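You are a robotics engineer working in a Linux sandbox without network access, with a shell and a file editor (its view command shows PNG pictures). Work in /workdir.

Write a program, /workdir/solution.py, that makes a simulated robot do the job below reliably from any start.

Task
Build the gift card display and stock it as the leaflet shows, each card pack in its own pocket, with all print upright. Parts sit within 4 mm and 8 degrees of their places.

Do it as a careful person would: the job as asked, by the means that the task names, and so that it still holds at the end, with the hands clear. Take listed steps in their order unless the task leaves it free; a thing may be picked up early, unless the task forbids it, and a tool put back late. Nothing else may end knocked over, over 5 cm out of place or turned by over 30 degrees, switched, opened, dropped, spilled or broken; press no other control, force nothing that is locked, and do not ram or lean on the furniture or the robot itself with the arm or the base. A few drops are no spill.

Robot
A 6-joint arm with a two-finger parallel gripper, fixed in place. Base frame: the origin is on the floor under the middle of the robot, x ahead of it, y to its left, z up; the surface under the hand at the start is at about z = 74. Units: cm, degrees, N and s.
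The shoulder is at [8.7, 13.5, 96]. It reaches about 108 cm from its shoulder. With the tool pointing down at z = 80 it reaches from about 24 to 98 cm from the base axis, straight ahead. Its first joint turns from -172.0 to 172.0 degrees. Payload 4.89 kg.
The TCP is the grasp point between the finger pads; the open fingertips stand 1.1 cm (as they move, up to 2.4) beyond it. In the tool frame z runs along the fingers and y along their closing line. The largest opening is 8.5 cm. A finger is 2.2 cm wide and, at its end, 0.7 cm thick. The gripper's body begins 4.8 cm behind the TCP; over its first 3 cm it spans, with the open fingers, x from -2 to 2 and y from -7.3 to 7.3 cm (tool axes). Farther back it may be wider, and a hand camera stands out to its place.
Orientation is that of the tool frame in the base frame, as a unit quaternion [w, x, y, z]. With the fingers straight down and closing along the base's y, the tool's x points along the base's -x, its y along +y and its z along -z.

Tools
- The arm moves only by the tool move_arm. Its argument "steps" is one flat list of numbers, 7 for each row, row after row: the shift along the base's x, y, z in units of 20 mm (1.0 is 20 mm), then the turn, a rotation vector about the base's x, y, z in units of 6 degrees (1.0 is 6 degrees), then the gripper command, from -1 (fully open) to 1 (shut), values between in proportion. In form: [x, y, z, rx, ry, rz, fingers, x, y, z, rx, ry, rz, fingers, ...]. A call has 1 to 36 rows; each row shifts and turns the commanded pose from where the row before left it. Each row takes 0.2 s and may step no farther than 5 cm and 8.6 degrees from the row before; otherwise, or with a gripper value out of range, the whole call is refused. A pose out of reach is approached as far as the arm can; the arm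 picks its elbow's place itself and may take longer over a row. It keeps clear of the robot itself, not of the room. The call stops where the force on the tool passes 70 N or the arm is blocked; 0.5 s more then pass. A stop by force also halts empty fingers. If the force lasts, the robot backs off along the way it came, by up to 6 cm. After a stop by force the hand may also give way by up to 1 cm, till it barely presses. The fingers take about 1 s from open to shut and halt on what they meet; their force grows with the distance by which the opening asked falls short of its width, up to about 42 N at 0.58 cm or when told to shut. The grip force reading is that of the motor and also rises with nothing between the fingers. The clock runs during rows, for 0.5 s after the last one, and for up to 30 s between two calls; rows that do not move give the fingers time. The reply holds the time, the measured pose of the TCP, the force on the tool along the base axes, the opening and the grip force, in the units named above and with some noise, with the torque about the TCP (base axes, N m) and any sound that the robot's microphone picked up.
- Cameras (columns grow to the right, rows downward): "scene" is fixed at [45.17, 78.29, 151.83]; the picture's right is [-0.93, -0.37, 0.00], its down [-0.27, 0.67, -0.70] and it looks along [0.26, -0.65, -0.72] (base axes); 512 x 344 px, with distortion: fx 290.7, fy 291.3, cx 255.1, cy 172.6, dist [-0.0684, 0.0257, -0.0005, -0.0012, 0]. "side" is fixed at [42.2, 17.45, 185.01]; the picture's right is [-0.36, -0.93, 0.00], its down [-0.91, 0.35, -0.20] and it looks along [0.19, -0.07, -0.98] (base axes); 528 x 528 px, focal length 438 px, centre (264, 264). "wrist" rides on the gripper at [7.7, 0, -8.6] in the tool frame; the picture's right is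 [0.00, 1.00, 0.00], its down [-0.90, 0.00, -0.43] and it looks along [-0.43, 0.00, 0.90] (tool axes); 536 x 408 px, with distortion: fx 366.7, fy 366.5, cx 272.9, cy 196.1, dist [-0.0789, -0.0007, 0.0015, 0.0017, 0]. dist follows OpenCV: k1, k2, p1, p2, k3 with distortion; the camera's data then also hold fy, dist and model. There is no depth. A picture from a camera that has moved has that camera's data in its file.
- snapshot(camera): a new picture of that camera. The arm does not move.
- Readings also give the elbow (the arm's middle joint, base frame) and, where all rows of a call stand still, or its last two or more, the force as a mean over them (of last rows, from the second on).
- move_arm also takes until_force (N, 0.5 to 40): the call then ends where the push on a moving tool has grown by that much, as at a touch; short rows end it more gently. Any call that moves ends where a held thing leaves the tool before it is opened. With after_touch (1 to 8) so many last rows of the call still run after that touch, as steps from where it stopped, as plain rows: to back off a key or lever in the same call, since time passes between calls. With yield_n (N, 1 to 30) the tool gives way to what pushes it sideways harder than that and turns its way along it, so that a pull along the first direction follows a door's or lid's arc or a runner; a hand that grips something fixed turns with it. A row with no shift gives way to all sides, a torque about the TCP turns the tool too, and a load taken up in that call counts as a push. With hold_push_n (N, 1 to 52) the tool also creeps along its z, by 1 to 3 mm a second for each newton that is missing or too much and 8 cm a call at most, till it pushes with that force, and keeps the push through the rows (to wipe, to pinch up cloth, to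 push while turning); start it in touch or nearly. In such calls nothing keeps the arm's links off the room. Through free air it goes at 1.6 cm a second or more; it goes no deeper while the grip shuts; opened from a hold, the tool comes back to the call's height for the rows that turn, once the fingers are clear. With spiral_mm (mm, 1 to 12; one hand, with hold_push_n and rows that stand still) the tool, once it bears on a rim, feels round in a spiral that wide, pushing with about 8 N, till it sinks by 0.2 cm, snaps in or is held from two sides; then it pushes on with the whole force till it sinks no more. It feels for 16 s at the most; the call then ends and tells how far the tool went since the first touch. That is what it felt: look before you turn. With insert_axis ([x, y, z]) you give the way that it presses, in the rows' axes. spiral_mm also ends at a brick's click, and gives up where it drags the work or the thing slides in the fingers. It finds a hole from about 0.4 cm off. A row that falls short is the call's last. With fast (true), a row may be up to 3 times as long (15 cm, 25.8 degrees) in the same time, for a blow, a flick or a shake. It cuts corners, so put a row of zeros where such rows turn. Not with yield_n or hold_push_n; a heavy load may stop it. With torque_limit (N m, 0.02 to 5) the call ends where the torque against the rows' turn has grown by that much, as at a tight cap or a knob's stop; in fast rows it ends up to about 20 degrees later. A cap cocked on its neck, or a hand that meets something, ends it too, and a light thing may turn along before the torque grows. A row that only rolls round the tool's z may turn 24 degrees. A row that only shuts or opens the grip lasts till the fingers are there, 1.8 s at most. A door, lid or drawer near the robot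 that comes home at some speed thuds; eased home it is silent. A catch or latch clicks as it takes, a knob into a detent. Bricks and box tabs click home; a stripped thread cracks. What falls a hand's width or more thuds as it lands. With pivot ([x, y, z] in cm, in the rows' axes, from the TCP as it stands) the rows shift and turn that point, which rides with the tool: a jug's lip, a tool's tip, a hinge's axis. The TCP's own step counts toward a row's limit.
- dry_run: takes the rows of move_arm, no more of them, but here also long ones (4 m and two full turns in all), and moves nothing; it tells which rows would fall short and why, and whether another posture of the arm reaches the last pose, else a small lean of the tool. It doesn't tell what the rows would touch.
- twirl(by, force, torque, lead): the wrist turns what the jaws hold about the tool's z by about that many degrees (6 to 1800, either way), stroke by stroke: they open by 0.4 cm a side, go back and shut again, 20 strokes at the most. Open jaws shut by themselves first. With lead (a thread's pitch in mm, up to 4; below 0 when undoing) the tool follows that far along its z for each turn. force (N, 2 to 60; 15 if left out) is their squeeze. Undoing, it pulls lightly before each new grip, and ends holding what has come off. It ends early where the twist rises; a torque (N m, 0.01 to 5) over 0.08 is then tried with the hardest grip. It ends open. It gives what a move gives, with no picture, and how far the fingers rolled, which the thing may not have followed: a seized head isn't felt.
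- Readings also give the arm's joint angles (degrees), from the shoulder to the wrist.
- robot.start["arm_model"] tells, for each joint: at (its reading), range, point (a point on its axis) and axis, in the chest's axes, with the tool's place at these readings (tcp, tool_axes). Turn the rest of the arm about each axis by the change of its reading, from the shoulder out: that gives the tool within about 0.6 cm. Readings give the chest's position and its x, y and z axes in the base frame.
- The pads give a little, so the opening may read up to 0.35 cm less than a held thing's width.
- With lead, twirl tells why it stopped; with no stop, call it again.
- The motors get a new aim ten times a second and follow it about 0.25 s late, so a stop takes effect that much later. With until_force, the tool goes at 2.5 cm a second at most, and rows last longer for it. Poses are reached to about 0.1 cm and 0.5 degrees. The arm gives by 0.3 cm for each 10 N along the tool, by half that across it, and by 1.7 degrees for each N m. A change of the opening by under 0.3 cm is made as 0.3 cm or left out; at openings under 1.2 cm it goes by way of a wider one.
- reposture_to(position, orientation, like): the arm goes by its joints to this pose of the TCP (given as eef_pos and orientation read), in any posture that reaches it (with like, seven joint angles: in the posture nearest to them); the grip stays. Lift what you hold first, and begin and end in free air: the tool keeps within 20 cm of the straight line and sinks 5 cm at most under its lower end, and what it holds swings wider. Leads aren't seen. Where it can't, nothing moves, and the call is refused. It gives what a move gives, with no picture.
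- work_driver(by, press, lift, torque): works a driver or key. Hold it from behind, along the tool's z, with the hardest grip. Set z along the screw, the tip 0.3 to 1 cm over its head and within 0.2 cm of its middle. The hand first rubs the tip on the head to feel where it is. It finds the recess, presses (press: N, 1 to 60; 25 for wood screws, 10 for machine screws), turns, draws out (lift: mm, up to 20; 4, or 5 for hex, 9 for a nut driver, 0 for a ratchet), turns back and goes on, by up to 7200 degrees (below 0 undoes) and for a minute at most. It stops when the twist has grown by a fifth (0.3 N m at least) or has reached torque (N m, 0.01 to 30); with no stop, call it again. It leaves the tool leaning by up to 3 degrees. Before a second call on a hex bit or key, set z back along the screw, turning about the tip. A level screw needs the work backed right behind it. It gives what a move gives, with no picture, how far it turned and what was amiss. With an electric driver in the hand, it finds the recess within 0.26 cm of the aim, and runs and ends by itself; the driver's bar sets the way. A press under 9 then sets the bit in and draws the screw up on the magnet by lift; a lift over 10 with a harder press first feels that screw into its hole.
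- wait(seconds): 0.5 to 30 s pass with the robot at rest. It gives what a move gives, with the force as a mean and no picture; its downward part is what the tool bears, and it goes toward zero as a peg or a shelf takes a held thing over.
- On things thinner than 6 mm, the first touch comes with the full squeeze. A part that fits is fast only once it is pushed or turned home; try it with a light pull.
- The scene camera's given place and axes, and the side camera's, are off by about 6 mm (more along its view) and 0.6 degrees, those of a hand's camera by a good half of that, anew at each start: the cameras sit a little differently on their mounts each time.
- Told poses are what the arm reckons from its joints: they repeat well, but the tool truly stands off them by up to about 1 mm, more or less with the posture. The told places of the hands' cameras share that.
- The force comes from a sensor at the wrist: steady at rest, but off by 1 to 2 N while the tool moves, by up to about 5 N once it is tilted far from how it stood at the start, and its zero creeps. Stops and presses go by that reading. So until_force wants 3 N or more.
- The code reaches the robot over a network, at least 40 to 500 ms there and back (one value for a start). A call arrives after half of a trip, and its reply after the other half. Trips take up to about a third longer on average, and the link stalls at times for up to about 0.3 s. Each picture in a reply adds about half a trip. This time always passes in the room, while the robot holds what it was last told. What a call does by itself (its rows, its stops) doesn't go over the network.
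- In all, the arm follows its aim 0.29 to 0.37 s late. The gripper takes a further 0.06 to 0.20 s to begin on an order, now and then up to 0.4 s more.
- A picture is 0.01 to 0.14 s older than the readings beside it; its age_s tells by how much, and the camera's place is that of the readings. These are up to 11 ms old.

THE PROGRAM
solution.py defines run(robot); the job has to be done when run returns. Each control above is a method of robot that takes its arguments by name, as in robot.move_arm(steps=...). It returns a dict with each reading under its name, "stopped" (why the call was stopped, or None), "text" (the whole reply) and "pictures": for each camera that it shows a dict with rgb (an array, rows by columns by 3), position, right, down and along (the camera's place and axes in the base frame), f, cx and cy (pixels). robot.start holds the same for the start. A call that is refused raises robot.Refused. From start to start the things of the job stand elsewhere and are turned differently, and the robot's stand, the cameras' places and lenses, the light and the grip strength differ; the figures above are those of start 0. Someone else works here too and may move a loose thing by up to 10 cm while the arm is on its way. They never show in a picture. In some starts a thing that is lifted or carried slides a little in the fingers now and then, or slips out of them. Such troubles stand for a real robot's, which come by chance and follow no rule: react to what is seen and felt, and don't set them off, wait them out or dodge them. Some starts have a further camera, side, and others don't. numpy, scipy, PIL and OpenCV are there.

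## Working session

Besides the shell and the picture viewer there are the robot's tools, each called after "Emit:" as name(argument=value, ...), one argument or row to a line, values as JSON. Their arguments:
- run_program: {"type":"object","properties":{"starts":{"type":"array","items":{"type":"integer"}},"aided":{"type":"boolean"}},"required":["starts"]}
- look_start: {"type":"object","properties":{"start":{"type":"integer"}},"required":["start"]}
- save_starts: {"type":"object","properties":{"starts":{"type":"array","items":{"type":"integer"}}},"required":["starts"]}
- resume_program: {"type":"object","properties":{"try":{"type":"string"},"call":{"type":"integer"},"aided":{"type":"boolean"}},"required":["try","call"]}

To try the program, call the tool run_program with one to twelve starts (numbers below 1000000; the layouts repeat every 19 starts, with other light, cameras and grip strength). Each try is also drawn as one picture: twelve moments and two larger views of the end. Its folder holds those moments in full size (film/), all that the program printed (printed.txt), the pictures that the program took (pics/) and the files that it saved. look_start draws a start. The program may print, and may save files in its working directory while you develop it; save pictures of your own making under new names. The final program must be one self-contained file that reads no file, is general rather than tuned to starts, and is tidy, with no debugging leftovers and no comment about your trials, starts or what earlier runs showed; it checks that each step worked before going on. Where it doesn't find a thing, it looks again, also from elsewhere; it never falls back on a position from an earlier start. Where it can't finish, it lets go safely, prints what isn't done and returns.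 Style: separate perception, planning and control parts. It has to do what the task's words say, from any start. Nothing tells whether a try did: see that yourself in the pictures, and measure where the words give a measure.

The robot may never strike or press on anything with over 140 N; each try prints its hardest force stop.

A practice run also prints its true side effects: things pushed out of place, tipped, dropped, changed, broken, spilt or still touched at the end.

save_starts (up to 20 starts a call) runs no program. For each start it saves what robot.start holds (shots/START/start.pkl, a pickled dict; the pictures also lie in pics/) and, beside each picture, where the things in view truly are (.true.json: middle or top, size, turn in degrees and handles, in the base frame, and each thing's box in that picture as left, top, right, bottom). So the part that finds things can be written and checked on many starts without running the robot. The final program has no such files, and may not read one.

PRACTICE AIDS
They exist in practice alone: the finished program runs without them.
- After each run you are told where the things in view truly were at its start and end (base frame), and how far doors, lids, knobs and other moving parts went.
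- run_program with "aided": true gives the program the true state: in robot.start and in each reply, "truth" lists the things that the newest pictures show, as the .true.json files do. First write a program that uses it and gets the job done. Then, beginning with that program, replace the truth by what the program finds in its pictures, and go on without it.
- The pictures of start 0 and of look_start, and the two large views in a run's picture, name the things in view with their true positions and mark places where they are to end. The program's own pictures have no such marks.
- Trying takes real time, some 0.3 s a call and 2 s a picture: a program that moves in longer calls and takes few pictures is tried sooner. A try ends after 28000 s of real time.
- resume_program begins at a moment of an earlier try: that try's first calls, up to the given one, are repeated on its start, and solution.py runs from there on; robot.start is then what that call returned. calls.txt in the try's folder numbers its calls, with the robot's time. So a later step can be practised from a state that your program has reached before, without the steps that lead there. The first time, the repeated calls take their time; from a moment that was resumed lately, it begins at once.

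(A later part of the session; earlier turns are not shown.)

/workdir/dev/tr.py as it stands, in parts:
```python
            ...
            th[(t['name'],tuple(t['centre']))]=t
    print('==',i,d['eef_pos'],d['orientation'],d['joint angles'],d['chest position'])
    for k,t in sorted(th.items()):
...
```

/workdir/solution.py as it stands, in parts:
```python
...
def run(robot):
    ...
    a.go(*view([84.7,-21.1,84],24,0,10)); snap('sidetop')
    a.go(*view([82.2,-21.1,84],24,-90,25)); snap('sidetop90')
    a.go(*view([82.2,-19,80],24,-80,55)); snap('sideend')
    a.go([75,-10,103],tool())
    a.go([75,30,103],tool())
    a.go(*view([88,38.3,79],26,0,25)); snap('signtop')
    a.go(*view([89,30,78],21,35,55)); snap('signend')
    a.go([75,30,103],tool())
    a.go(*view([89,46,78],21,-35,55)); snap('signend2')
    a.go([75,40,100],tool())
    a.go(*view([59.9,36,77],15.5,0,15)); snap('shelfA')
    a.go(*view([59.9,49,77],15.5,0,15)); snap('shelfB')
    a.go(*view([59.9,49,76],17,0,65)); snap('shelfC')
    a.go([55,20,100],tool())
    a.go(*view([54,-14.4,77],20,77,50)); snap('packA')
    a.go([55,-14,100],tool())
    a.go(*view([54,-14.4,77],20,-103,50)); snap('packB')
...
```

View /workdir/view/b.png

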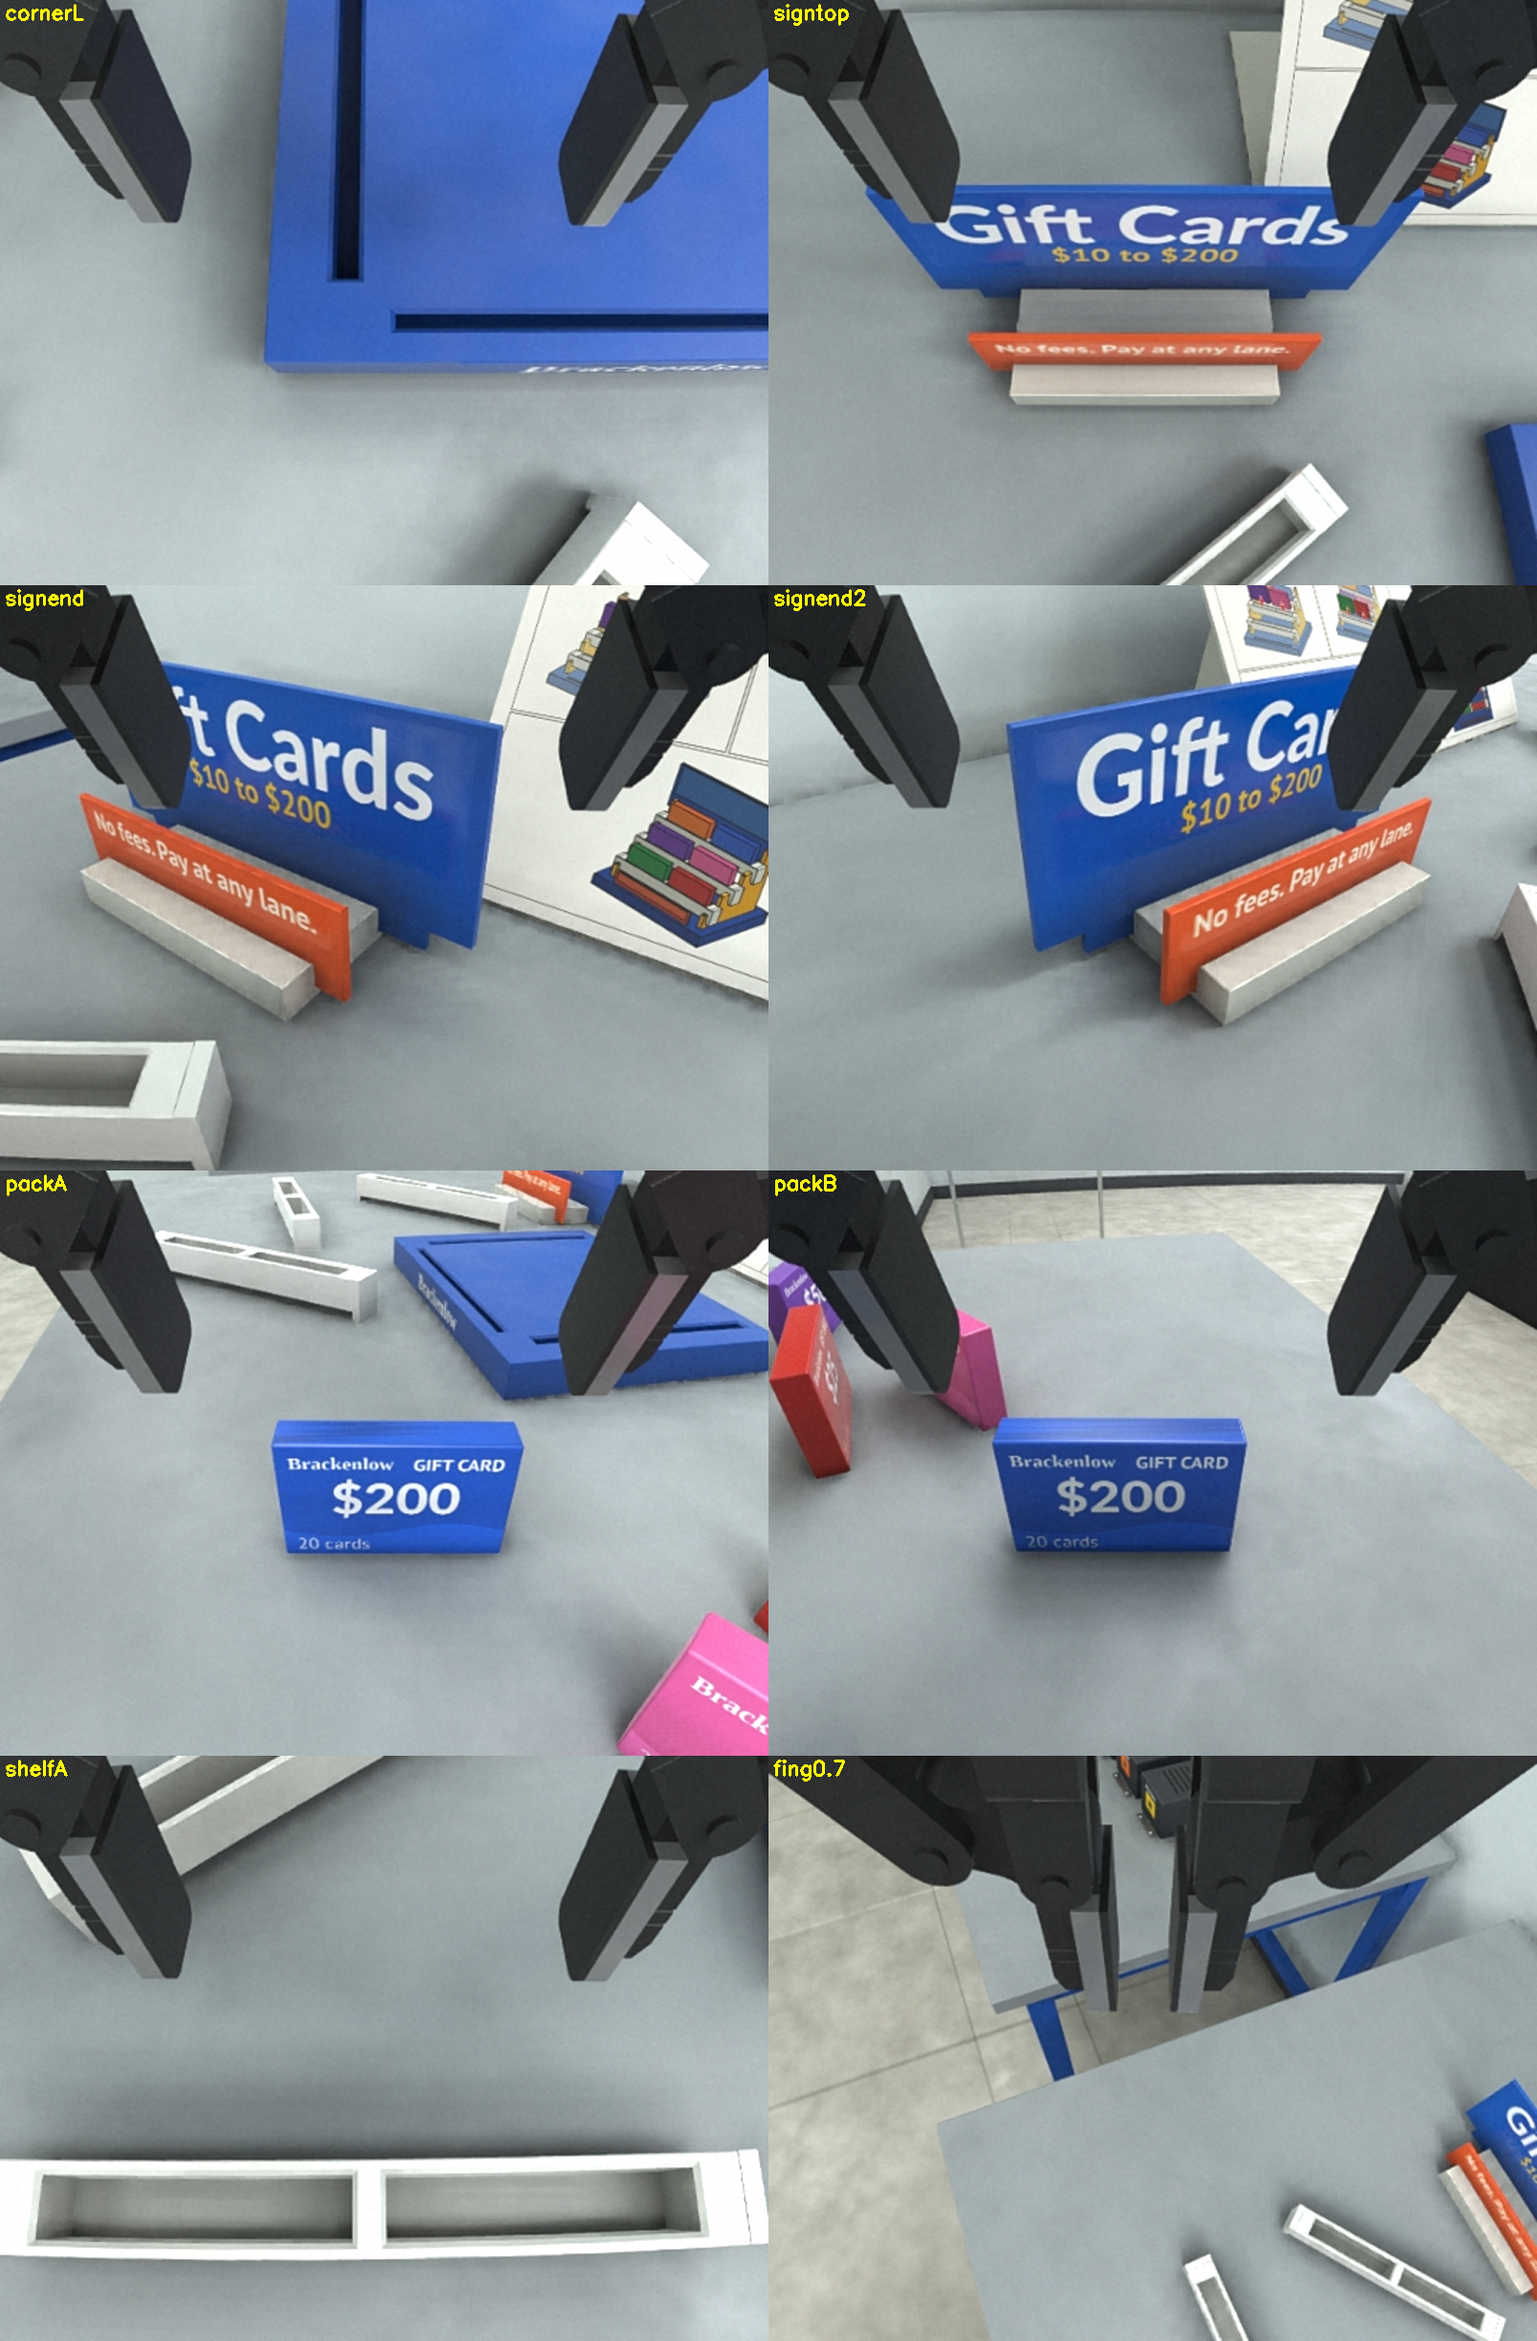

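View /workdir/view/a.png

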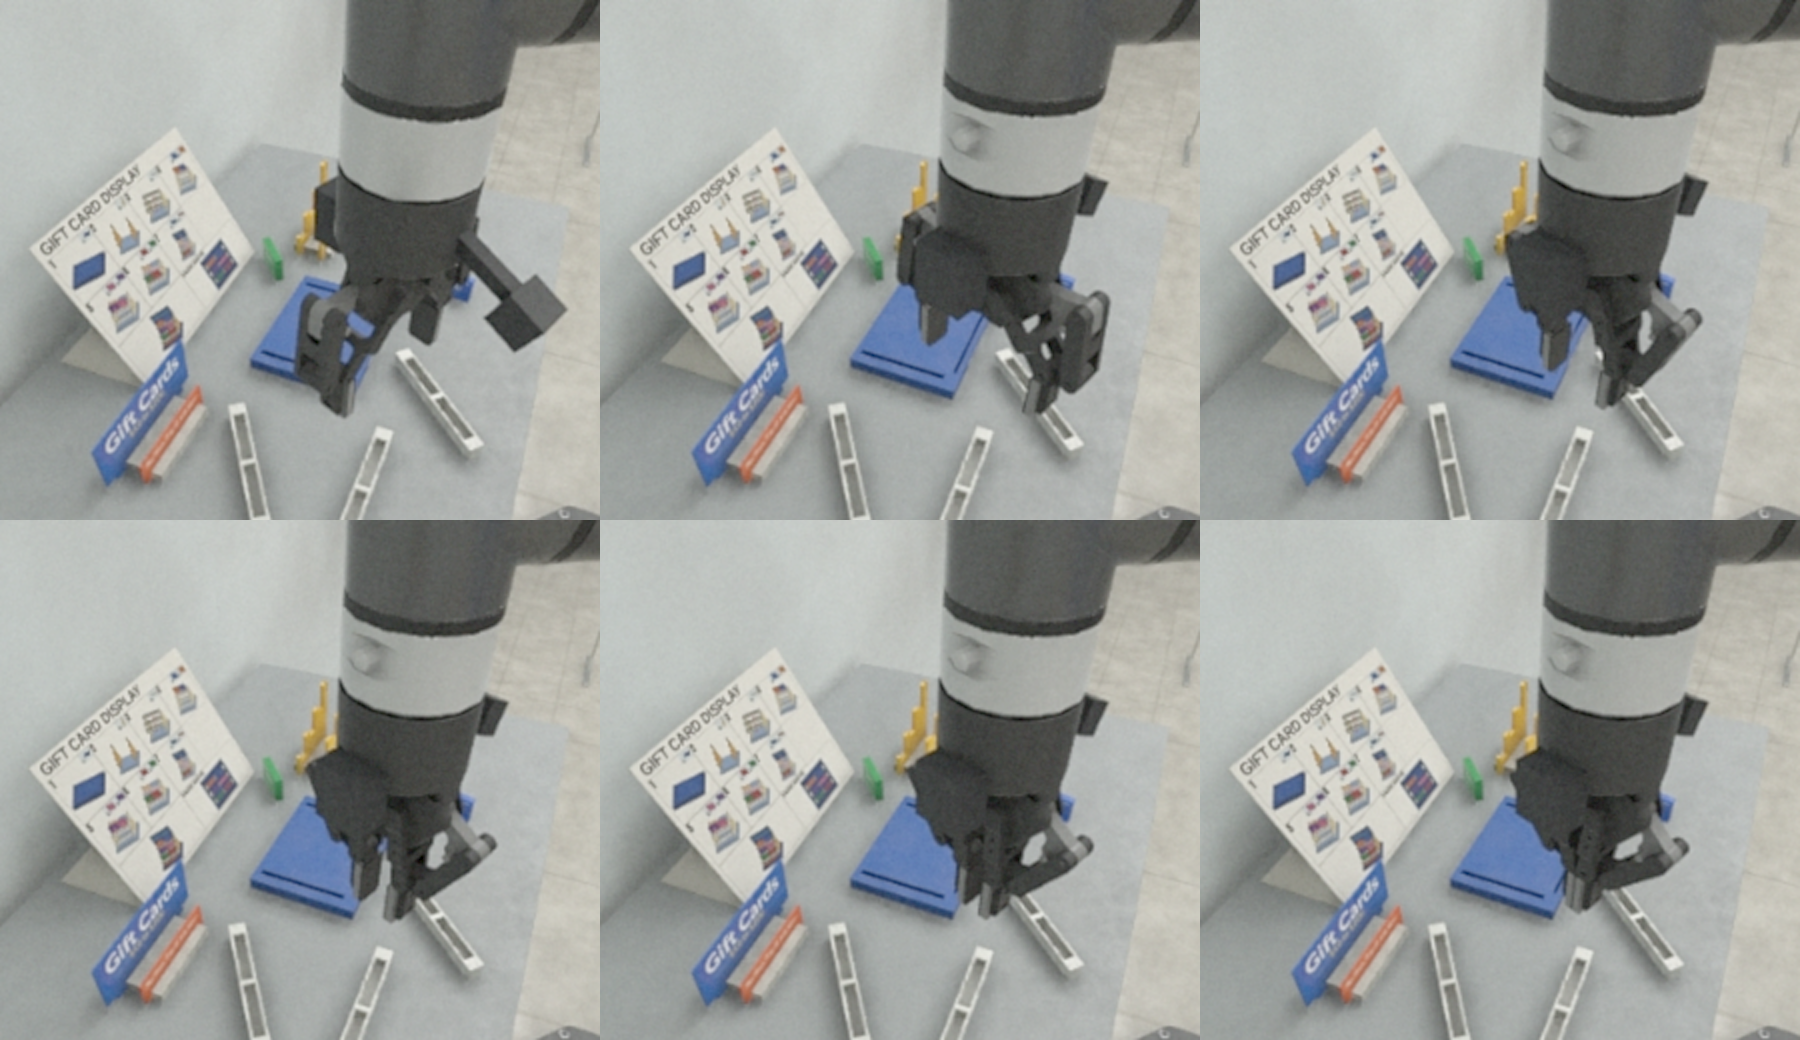

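```bash
cd /workdir; cat > dev/meas.py <<'E'
import numpy as np, cv2, pickle
from scipy.spatial.transform import Rotation as Rot
from scipy.optimize import least_squares
from scipy.ndimage import map_coordinates
S={s[0]:s for s in pickle.load(open('runs/004_start0/ex2.pkl','rb'))}
S1={s[0]:s for s in pickle.load(open('runs/003_start0/ex1.pkl','rb'))}
S.update({k:v for k,v in S1.items() if k not in S})
def proj(p,P,c):
    R=np.array([p['right'],p['down'],p['along']]).T
    R=Rot.from_matrix(R).as_matrix()
    t=p['position']+R@c[:3]; R=R@Rot.from_rotvec(c[3:6],degrees=True).as_matrix()
    X=(P-t)@R; x=X[...,0]/X[...,2]; y=X[...,1]/X[...,2]
    k1,k2,p1,p2,k3=p['dist']; 
    sf=1;dx=dy=0
    if len(c)>6: sf=1+c[6]/100; dx,dy=c[7:9]; k1=k1+c[9]/100
    r=x*x+y*y; g=1+k1*r+k2*r*r
    return np.stack([p['f']*sf*(x*g+2*p1*x*y+p2*(r+2*x*x))+p['cx']+dx,p['fy']*sf*(y*g+p1*(r+2*y*y)+2*p2*x*y)+p['cy']+dy],-1)
def rect(name,o,u,v,ur,vr,c,ppc=60):
    p=S[name][1]
    U,V=np.meshgrid(np.arange(ur[0],ur[1],1/ppc),np.arange(vr[1],vr[0],-1/ppc))
    P=np.array(o)+U[...,None]*np.array(u)+V[...,None]*np.array(v)
    q=proj(p,P,c).astype(np.float32)
    im=cv2.remap(p['rgb'][...,::-1].copy(),q[...,0],q[...,1],cv2.INTER_CUBIC)
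    for a in np.arange(np.ceil(ur[0]),ur[1]):
        x=int(round((a-ur[0])*ppc)); im[::4,min(x,im.shape[1]-1)]=(0,0,255); cv2.putText(im,f'{a:.0f}',(x+2,12),0,0.4,(0,0,255),1)
    for b in np.arange(np.ceil(vr[0]),vr[1]):
        y=int(round((vr[1]-b)*ppc)); im[min(y,im.shape[0]-1),::4]=(0,0,255); cv2.putText(im,f'{b:.0f}',(2,y-2),0,0.4,(0,0,255),1)
    return im
def edges(name,segs,c,rng):
    p=S[name][1]; img=p['rgb'].astype(float); out=[]
    for k,(a,b) in enumerate(segs):
        a=np.array(a,float);b=np.array(b,float); L=np.linalg.norm(b-a)
        for t in np.linspace(0.08,0.92,int(max(3,L*1.5))):
            P=a+(b-a)*t; q=proj(p,P,c); d=proj(p,P+(b-a)/L*0.01,c)-q; d/=np.linalg.norm(d); n=np.array([-d[1],d[0]])
            if not(10<q[0]<526 and 10<q[1]<398): continue
            if q[1]>245 and (q[0]<150 or q[0]>395): continue
            s=np.arange(-rng-1,rng+1.01,0.25)
            pts=q+s[:,None,None]*n+np.arange(-2,3)[None,:,None]*d
            pr=np.stack([map_coordinates(img[...,ch],[pts[...,1],pts[...,0]],order=1).mean(1) for ch in range(3)],1)
            g=np.linalg.norm(pr[4:]-pr[:-4],axis=1); g=np.convolve(g,[.25,.5,.25],'same'); ss=s[2:-2]
            i=np.argmax(g)
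            if i<2 or i>len(g)-3 or g[i]<6: continue
            w=np.maximum(g[max(0,i-4):i+5]-0.6*g[i],0); o=(w*ss[max(0,i-4):i+5]).sum()/w.sum()
            out.append((k,t,*n,n@q+o))
    return np.array(out)
def fit(names,model,x0,sig,rngs=(8,4,2,2)):
    """model(x)->(segs,c)"""
    x=np.array(x0,float)
    for rng in rngs:
        segs,c=model(x); E={n:edges(n,segs,c,rng) for n in names}
        def res(x,per=False):
            segs,c=model(x); sg=np.array(segs,float); r=[]
            for n,e in E.items():
                if not len(e): r.append(np.zeros(0)); continue
                k=e[:,0].astype(int); P=sg[k,0]+(sg[k,1]-sg[k,0])*e[:,1:2]
                r.append((proj(S[n][1],P,c)*e[:,2:4]).sum(1)-e[:,4])
            return r if per else np.concatenate(r+[(x-x0)/np.array(sig)])
        x=least_squares(res,x,loss='cauchy',f_scale=max(0.4,rng/4)).x
    for n,r in zip(names,res(x,True)): print('  ',n,len(r),np.round(np.median(np.abs(r)),2),end=';')
    print()
    return x
def loop(pts): return [(pts[i],pts[(i+1)%len(pts)]) for i in range(len(pts))]
E
cat > dev/m1.py <<'E'
from meas import *
np.set_printoptions(precision=3,suppress=True,linewidth=150)
def model(x):
    c=x[:10]; bx,by,bz,yaw,a,b=x[10:16]
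    R=Rot.from_euler('z',yaw,degrees=True)
    return loop([R.apply([u*b,v*a,0])+[bx,by,bz] for u,v in[(-1,-1),(1,-1),(1,1),(-1,1)]]),c
names=['base0','base60','base120','base170','base-60','base-120','basefar','basetop','cornerBL','cornerBR']
x0=[0]*10+[72.5,7,76.6,0,12.5,9.7]
for sig in ([1]*6+[1e-4]*4+[1,1,1,1,1e-4,1e-4],[1]*6+[1e-4]*4+[1,1,1,1,1,1],[1]*6+[3,1e-4,1e-4,3]+[1,1,1,1,1,1]):
    x=fit(names,model,x0,sig); print(x)
    if sig[-1]<0.1: np.save('dev/c0.npy',x[:6])
import glob
for i in range(0,19,3):
    d=pickle.load(open(f'shots/{i}/start.pkl','rb')); p=d['pictures']['wrist']
    T=np.array(d['arm_model']['tool_axes']); print(i,T@(p['position']-d['eef_pos']),T@p['along'],T@p['right'],p['f'],p['fy'],p['cx'],p['cy'],p['dist'])
E
python3 dev/m1.py
```

```text
   base0 120 0.12;   base60 127 0.11;   base120 127 0.14;   base170 124 0.16;   base-60 127 0.18;   base-120 127 0.13;   basefar 126 0.09;   basetop 111 0.13;   cornerBL 38 0.13;   cornerBR 37 0.25;
[-0.008  0.254  0.367  0.033 -0.14  -0.252  0.    -0.    -0.     0.    72.478  6.96  76.591 -0.075 12.5    9.7  ]
   base0 120 0.12;   base60 127 0.11;   base120 127 0.13;   base170 124 0.14;   base-60 127 0.17;   base-120 127 0.13;   basefar 126 0.1;   basetop 111 0.13;   cornerBL 38 0.11;   cornerBR 37 0.18;
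[-0.008  0.243  0.41   0.012 -0.139 -0.252  0.     0.    -0.    -0.    72.478  6.96  76.603 -0.076 12.48   9.683]
   base0 120 0.12;   base60 127 0.1;   base120 127 0.12;   base170 124 0.14;   base-60 127 0.16;   base-120 127 0.13;   basefar 126 0.09;   basetop 111 0.12;   cornerBL 38 0.1;   cornerBR 37 0.18;
[-0.008  0.236  0.377 -0.001 -0.139 -0.252  0.138  0.    -0.    -0.201 72.478  6.96  76.606 -0.075 12.48   9.682]
0 [ 7.703  0.004 -8.657] [-0.431  0.001  0.902] [ 0.001  1.    -0.   ] 366.7 366.5 272.9 196.1 [-0.079 -0.001  0.002  0.002  0.   ]
3 [ 7.666  0.006 -8.684] [-0.431 -0.001  0.903] [0.001 1.    0.001] 366.7 366.5 272.9 196.1 [-0.079 -0.001  0.002  0.002  0.   ]
6 [ 7.674  0.031 -8.685] [-0.43   0.001  0.903] [-0.     1.    -0.001] 366.7 366.5 272.9 196.1 [-0.079 -0.001  0.002  0.002  0.   ]
9 [ 7.714 -0.001 -8.676] [-0.43  -0.     0.903] [-0.  1. -0.] 366.7 366.5 272.9 196.1 [-0.079 -0.001  0.002  0.002  0.   ]
12 [ 7.704  0.021 -8.686] [-0.43   0.001  0.903] [-0.001  1.    -0.002] 366.7 366.5 272.9 196.1 [-0.079 -0.001  0.002  0.002  0.   ]
15 [ 7.683 -0.048 -8.688] [-0.43   0.     0.903] [0.002 1.    0.001] 366.7 366.5 272.9 196.1 [-0.079 -0.001  0.002  0.002  0.   ]
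18 [ 7.689 -0.014 -8.711] [-0.429 -0.001  0.903] [-0.001  1.     0.001] 366.7 366.5 272.9 196.1 [-0.079 -0.001  0.002  0.002  0.   ]
```

```bash
cd /workdir; cat > dev/m2.py <<'E'
from meas import *
c=np.load('dev/c0.npy')
a=rect('side0',[81.8,-21.1,74.5],[0,-1,0],[0,0,1],(-8.5,8.5),(-1,15.5),c,55)
b=rect('side1',[81.8,-21.1,74.5],[0,-1,0],[0,0,1],(-1.5,8.5),(7,15.5),c,55*16.5/8.5)
n=min(len(a),len(b))
cv2.imwrite('view/a.png',np.hstack([a[:n],b[:n]]))
a=rect('cornerL',[72.478,6.96,76.6],[0,-1,0],[1,0,0],(-13,-6),(-10.2,-3.2),c,120)
b=rect('cornerBL',[72.478,6.96,76.6],[0,-1,0],[1,0,0],(-13,-6),(3.2,10.2),c,120)
a=(255*(a/255.)**0.6).astype(np.uint8);b=(255*(b/255.)**0.6).astype(np.uint8)
n=min(len(a),len(b))
cv2.imwrite('view/b.png',np.hstack([a[:n],b[:n]]))
E
python3 dev/m2.py
```

```text
(no output)
```

View /workdir/view/a.png

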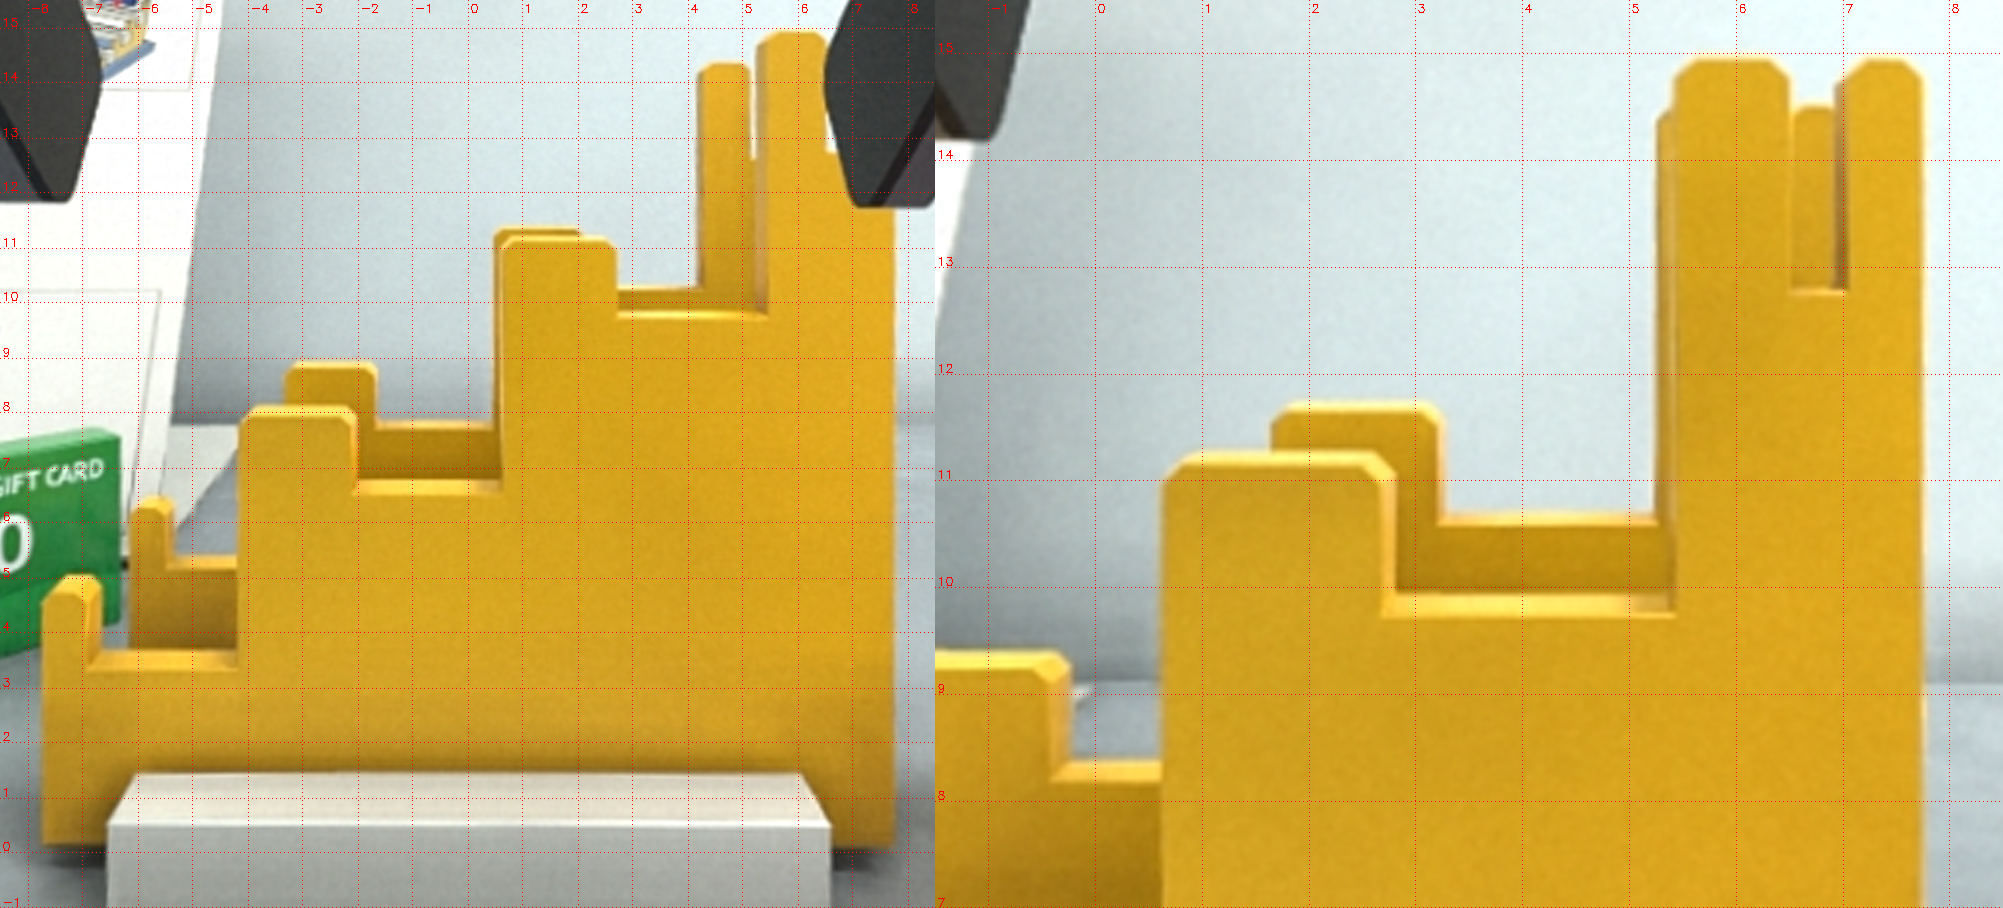

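View /workdir/view/b.png

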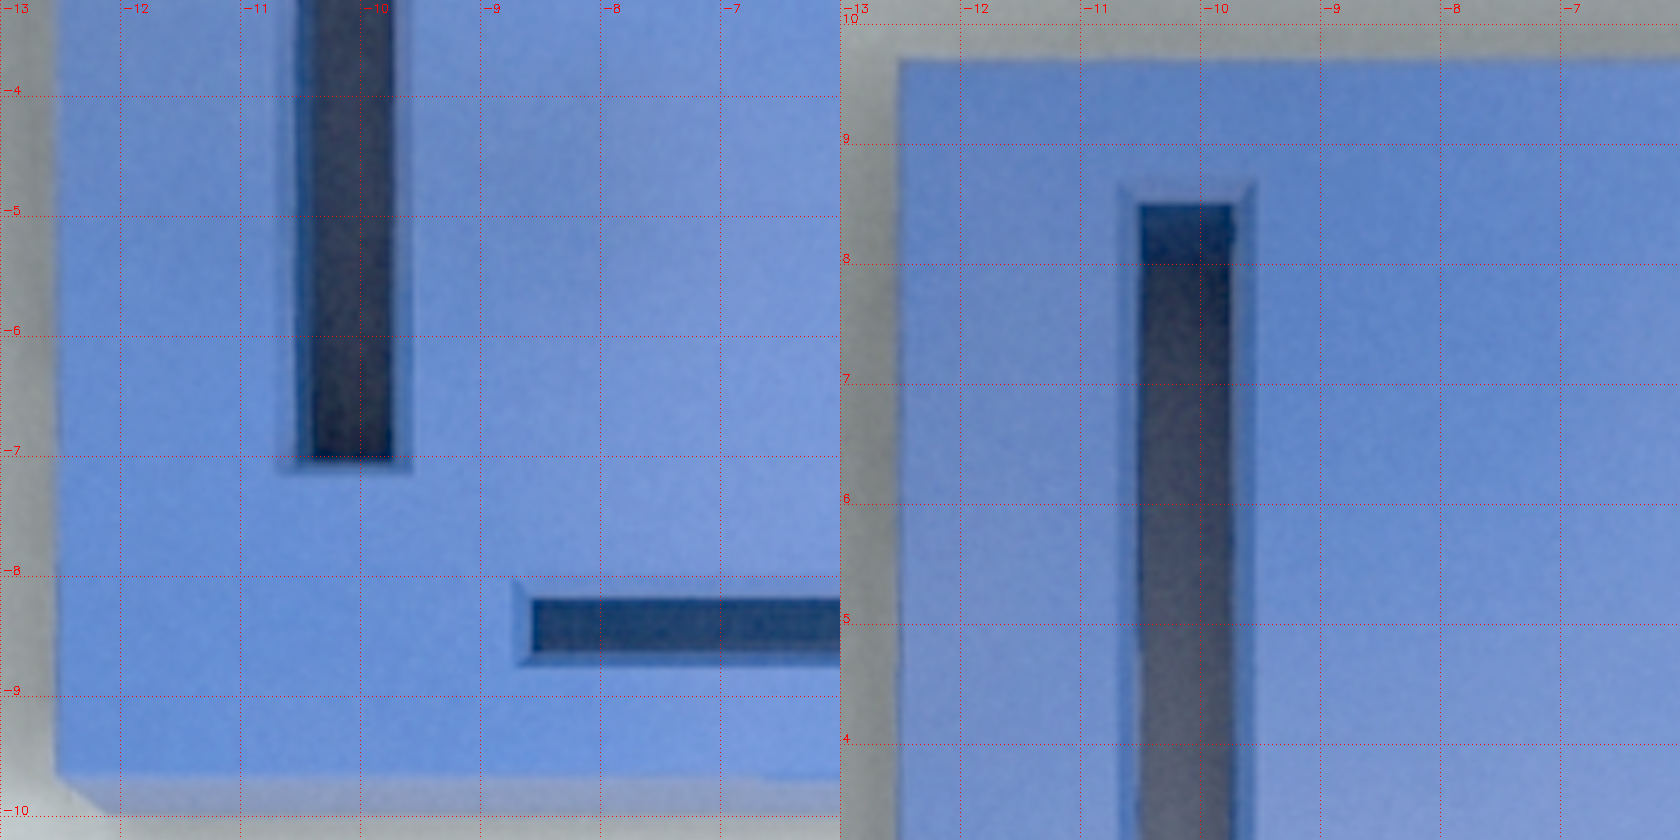

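```bash
cd /workdir; cat > dev/m2.py <<'E'
from meas import *
c=np.load('dev/c0.npy')
u=np.array([np.cos(np.radians(-89)),np.sin(np.radians(-89)),0]); v=np.array([-u[1],u[0],0])
o=np.array([55.4,36.4,77.2])
a=rect('shelfA',o,u,v,(-12,12),(-2,2),c,80)
o=np.array([59.9,42.7,77.2])
b=rect('shelftop',o,u,v,(-12,12),(-2,2),c,80)
d=rect('shelf',o-1.3*v-[0,0,3.2],u,[0,0,1],(-12,12),(-1,4),c,80)
e=rect('signend',[90.1,38.4,74.5],[0,-1,0],[np.sin(0.035),0,1],(0,12),(-1,4),c,80)
f=rect('signend2',[90.1,38.4,74.5],[0,-1,0],[np.sin(0.035),0,1],(-12,0),(-1,4),c,80)
cv2.imwrite('view/a.png',np.vstack([a,b,d,np.hstack([f,e])]))
ims=[]
for n in ['open','fing0','fing0.5','fing1']:
    s=S[n]; w,x,y,z=s[4]; R=Rot.from_quat([x,y,z,w]).as_matrix()
    im=rect(n,np.array(s[3])+1.1*R[:,0],R[:,1],-R[:,2],(-7.5,7.5),(-3,6),c,60)
    im=(255*(im/255.)**0.6).astype(np.uint8); cv2.putText(im,str(s[5]),(30,40),0,1,(0,255,255),2); ims.append(im)
cv2.imwrite('view/b.png',np.vstack([np.hstack(ims[:2]),np.hstack(ims[2:])]))
E
python3 dev/m2.py
```

```text
(no output)
```

View /workdir/view/a.png

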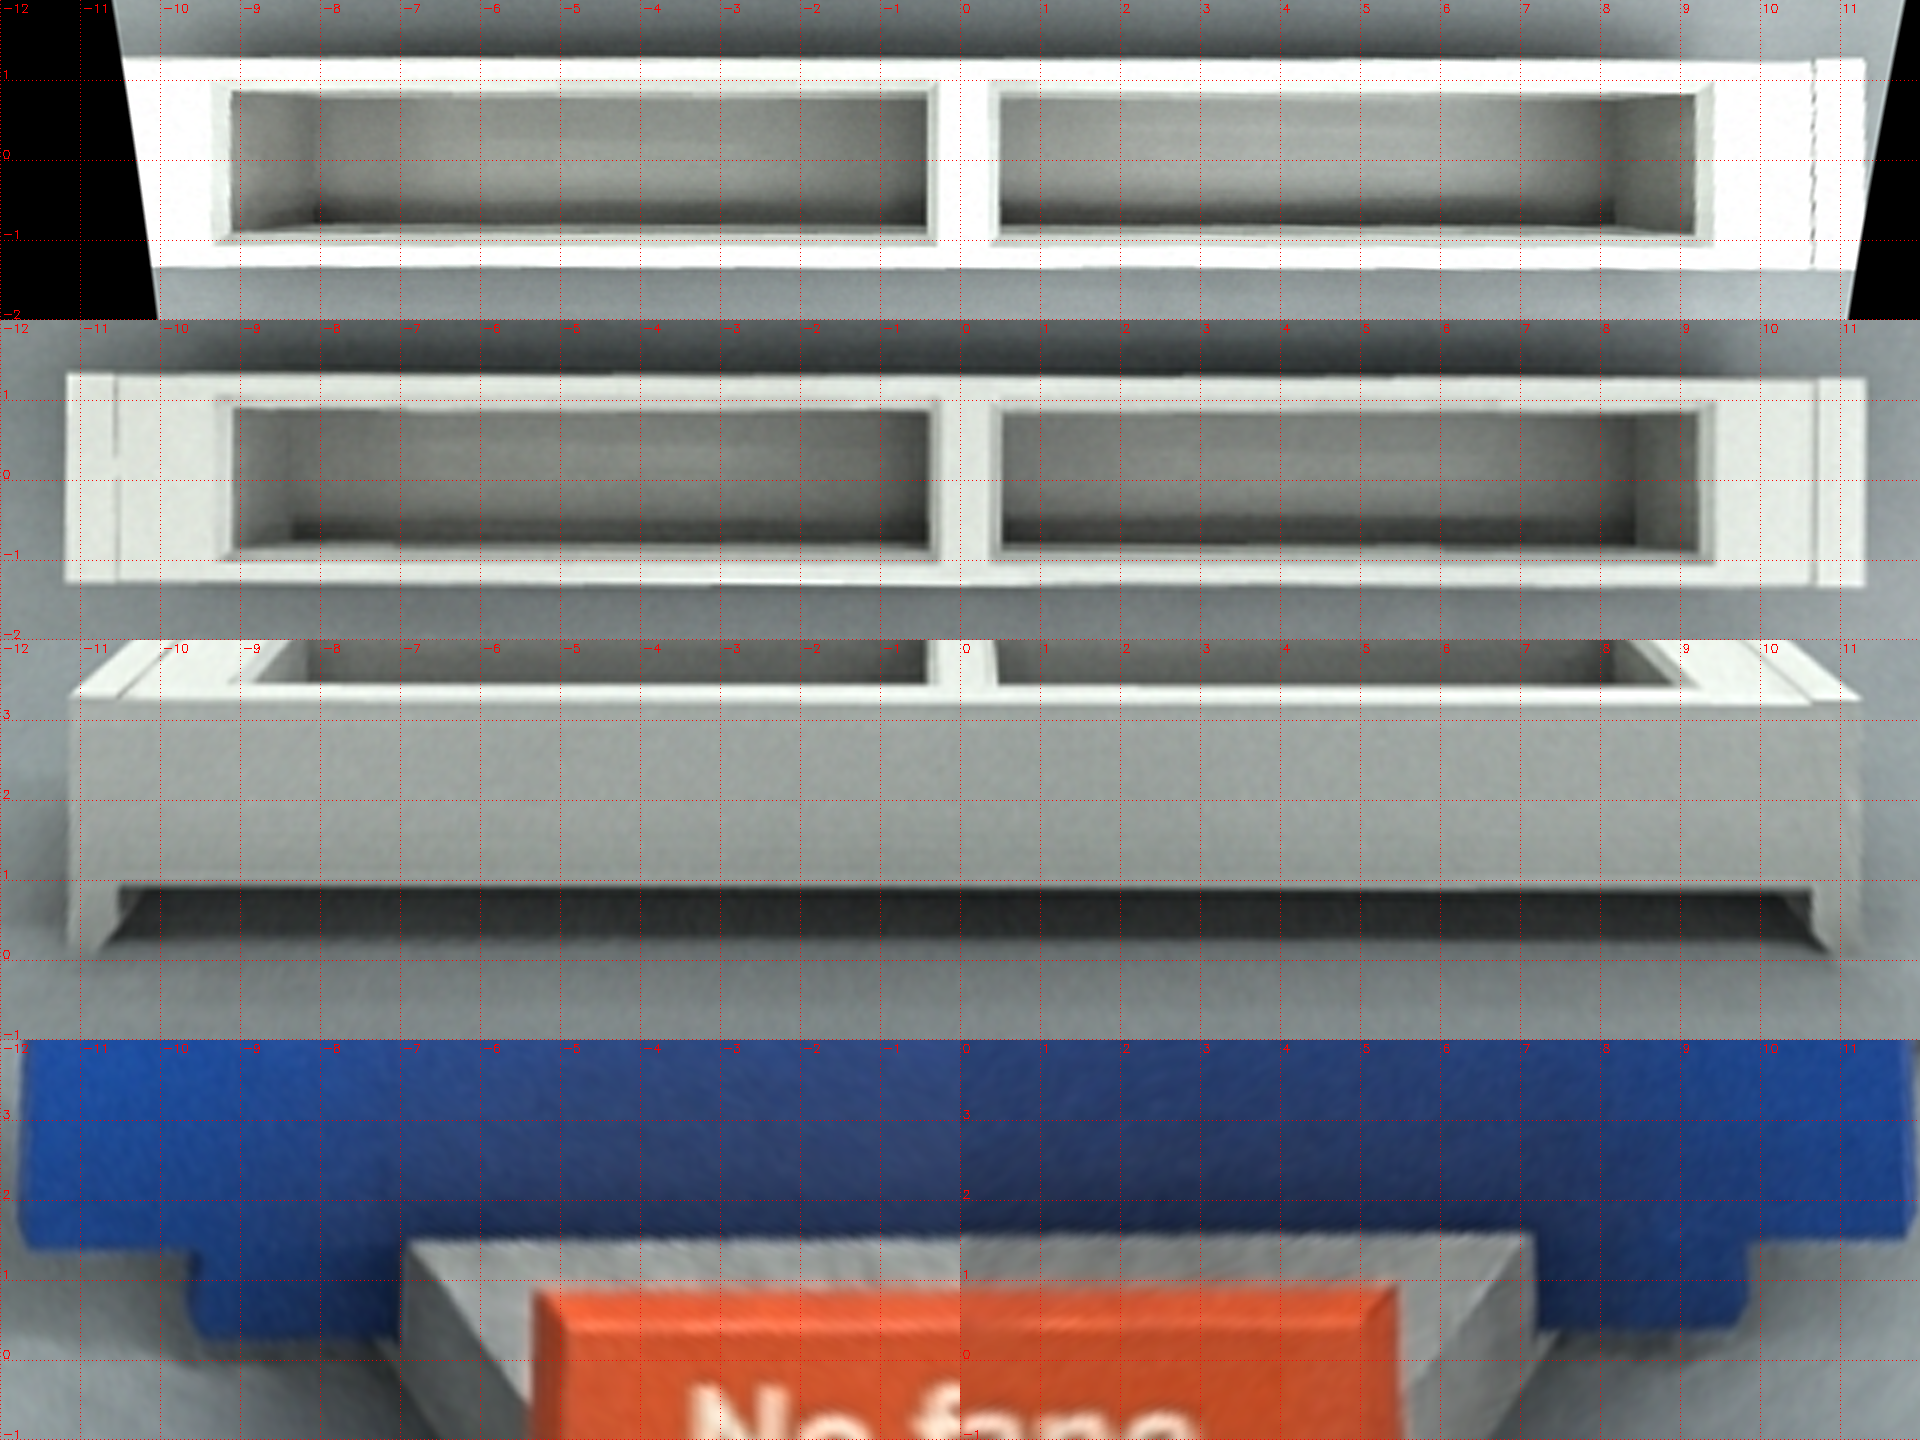

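View /workdir/view/b.png

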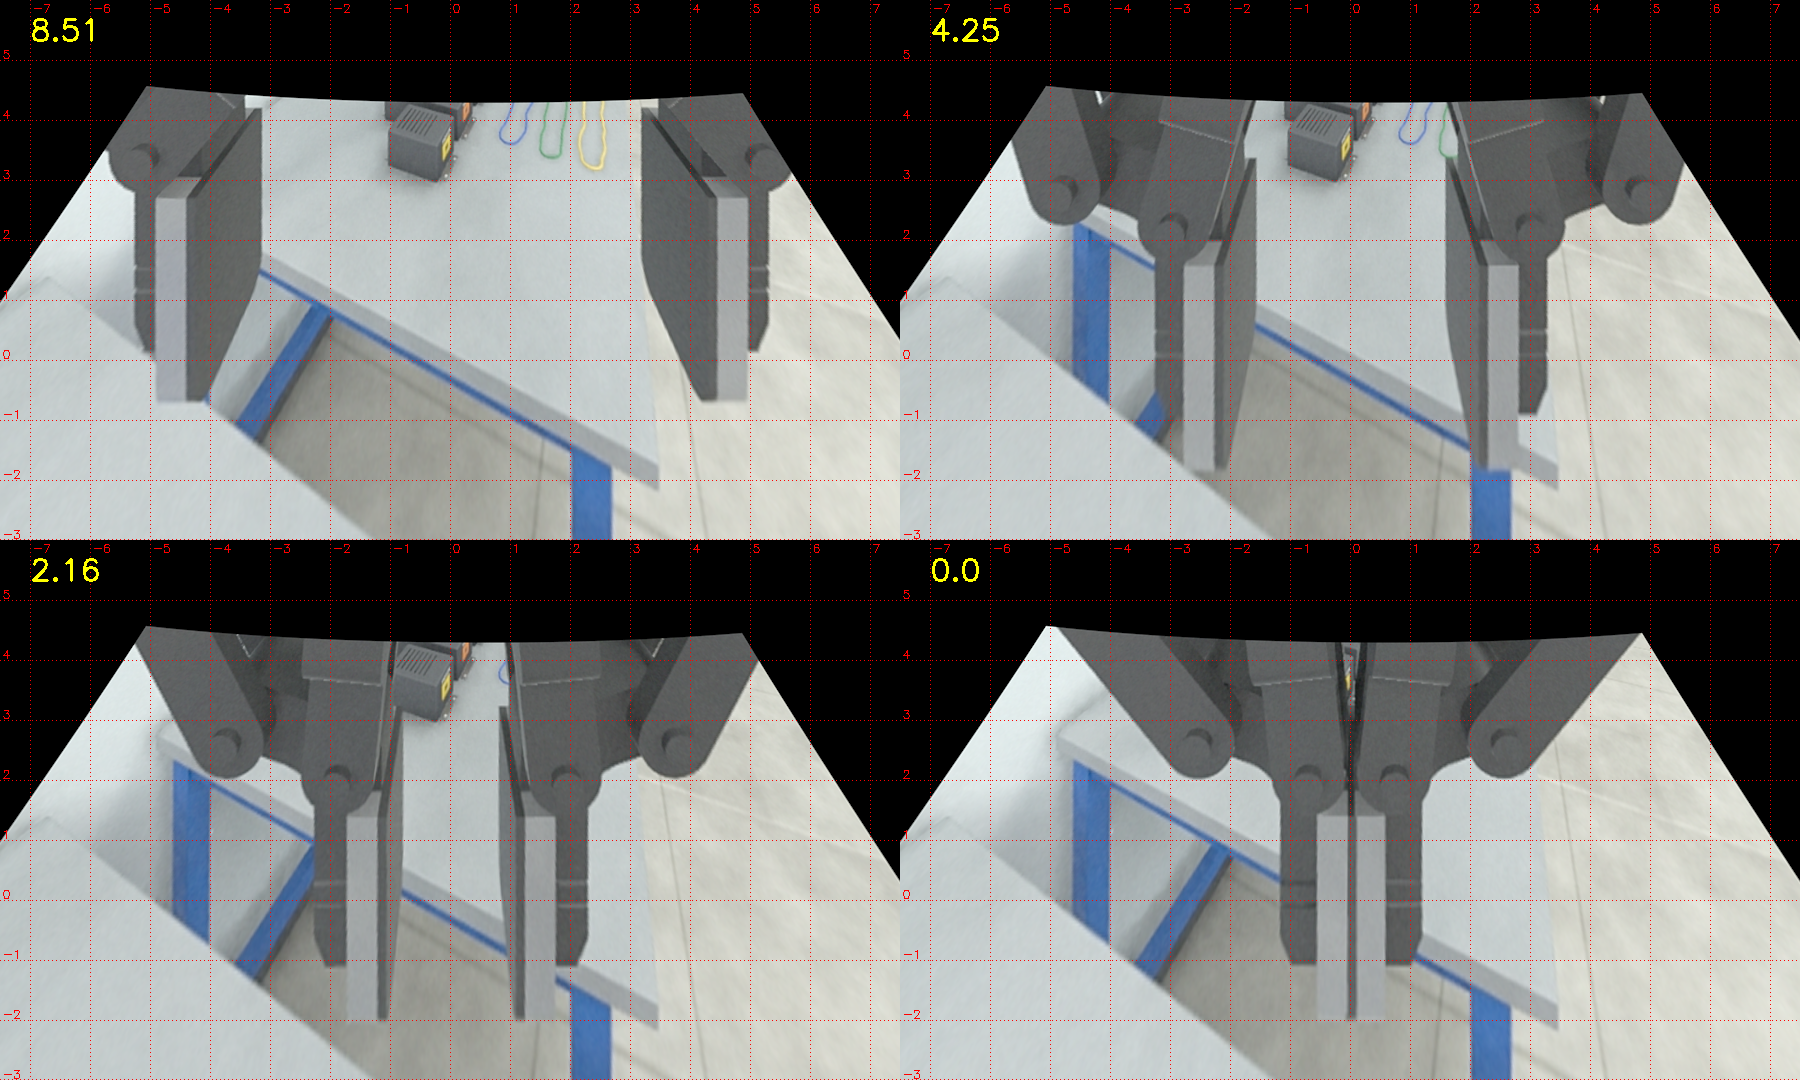

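```bash
cd /workdir; cat > dev/layouts.py <<'E'
import pickle,json,glob,numpy as np
def layout(i):
    th={}
    for f in sorted(glob.glob(f'/workdir/shots/{i}/pics/*.true.json')):
        for t in json.load(open(f))['things']: th[(t['name'],tuple(t['centre']))]=t
    return list(th.values())
E
python3 - <<'E'
import sys; sys.path.insert(0,'dev')
from layouts import *
for i in range(19):
    L=layout(i); d=pickle.load(open(f'shots/{i}/start.pkl','rb'))
    far=[(t['name'][:9],round(float(np.hypot(t['centre'][0]-6,t['centre'][1])),1),t['yaw']) for t in L if np.hypot(t['centre'][0]-6,t['centre'][1])>88 and 'leaf' not in t['name']]
    print(i,far, d['pictures']['scene']['position'], d['arm_model']['point'][0])
A=np.array([t['centre'] for i in range(19) for t in layout(i)]); print(A.min(0),A.max(0))
E
```

```text
0 [('orange st', 88.7, -90.0), ('header si', 92.6, -90.0)] [ 45.17  78.29 151.83] [6.0, 0.0, 0.0]
1 [] [  18.96 -104.56  155.67] [6.0, 0.0, 0.0]
2 [('stepped s', 88.3, -105.0), ('stepped s', 93.3, -105.0), ('red card ', 88.9, -113.0), ('orange st', 93.3, -86.0), ('header si', 97.3, -86.0)] [ 50.71 -60.39 157.95] [6.0, 0.0, 0.0]
3 [('red card ', 92.4, 79.0)] [ 19.11 -65.33 157.08] [6.0, 0.0, 0.0]
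4 [('stepped s', 93.6, -84.0), ('stepped s', 97.9, -84.0), ('purple ca', 88.7, -16.0), ('header si', 90.6, -96.0)] [ 40.06  58.46 152.57] [6.0, 0.0, 0.0]
5 [] [ 22.18 -70.98 153.28] [6.0, 0.0, 0.0]
6 [('green car', 96.7, -141.0)] [ -5.51  99.79 208.32] [6.0, 0.0, 0.0]
7 [] [ 23.44  62.6  143.73] [6.0, 0.0, 0.0]
8 [('red card ', 88.5, -7.0)] [  8.02  61.95 142.11] [6.0, 0.0, 0.0]
9 [('stepped s', 89.6, -126.0), ('green car', 93.6, -142.0), ('orange ca', 89.4, -77.0)] [ 36.12  93.73 182.85] [6.0, 0.0, 0.0]
10 [] [  17.75 -107.47  162.61] [6.0, 0.0, 0.0]
11 [('orange ca', 93.8, 35.0)] [ 39.95  61.14 161.16] [6.0, 0.0, 0.0]
12 [('stepped s', 92.3, -94.0), ('purple ca', 88.3, 64.0), ('orange st', 90.2, -89.0), ('header si', 94.2, -89.0)] [ -7.97  98.17 217.11] [6.0, 0.0, 0.0]
13 [('orange ca', 94.6, -141.0), ('orange st', 89.7, -101.0), ('header si', 93.3, -101.0)] [-16.48 -78.48 172.39] [6.0, 0.0, 0.0]
14 [] [ 32.29 -82.64 144.09] [6.0, 0.0, 0.0]
15 [('header si', 89.1, -92.0)] [ 29.22  73.5  153.25] [6.0, 0.0, 0.0]
16 [('orange st', 90.0, -88.0), ('header si', 94.0, -88.0)] [-16.83  79.26 170.84] [6.0, 0.0, 0.0]
17 [('blue card', 88.2, -175.0)] [ 33.32  48.89 165.97] [6.0, 0.0, 0.0]
18 [] [ 46.68 -40.81 167.93] [6.0, 0.0, 0.0]
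[ 33. -56.  75.] [95.9 48.  87.3]
```

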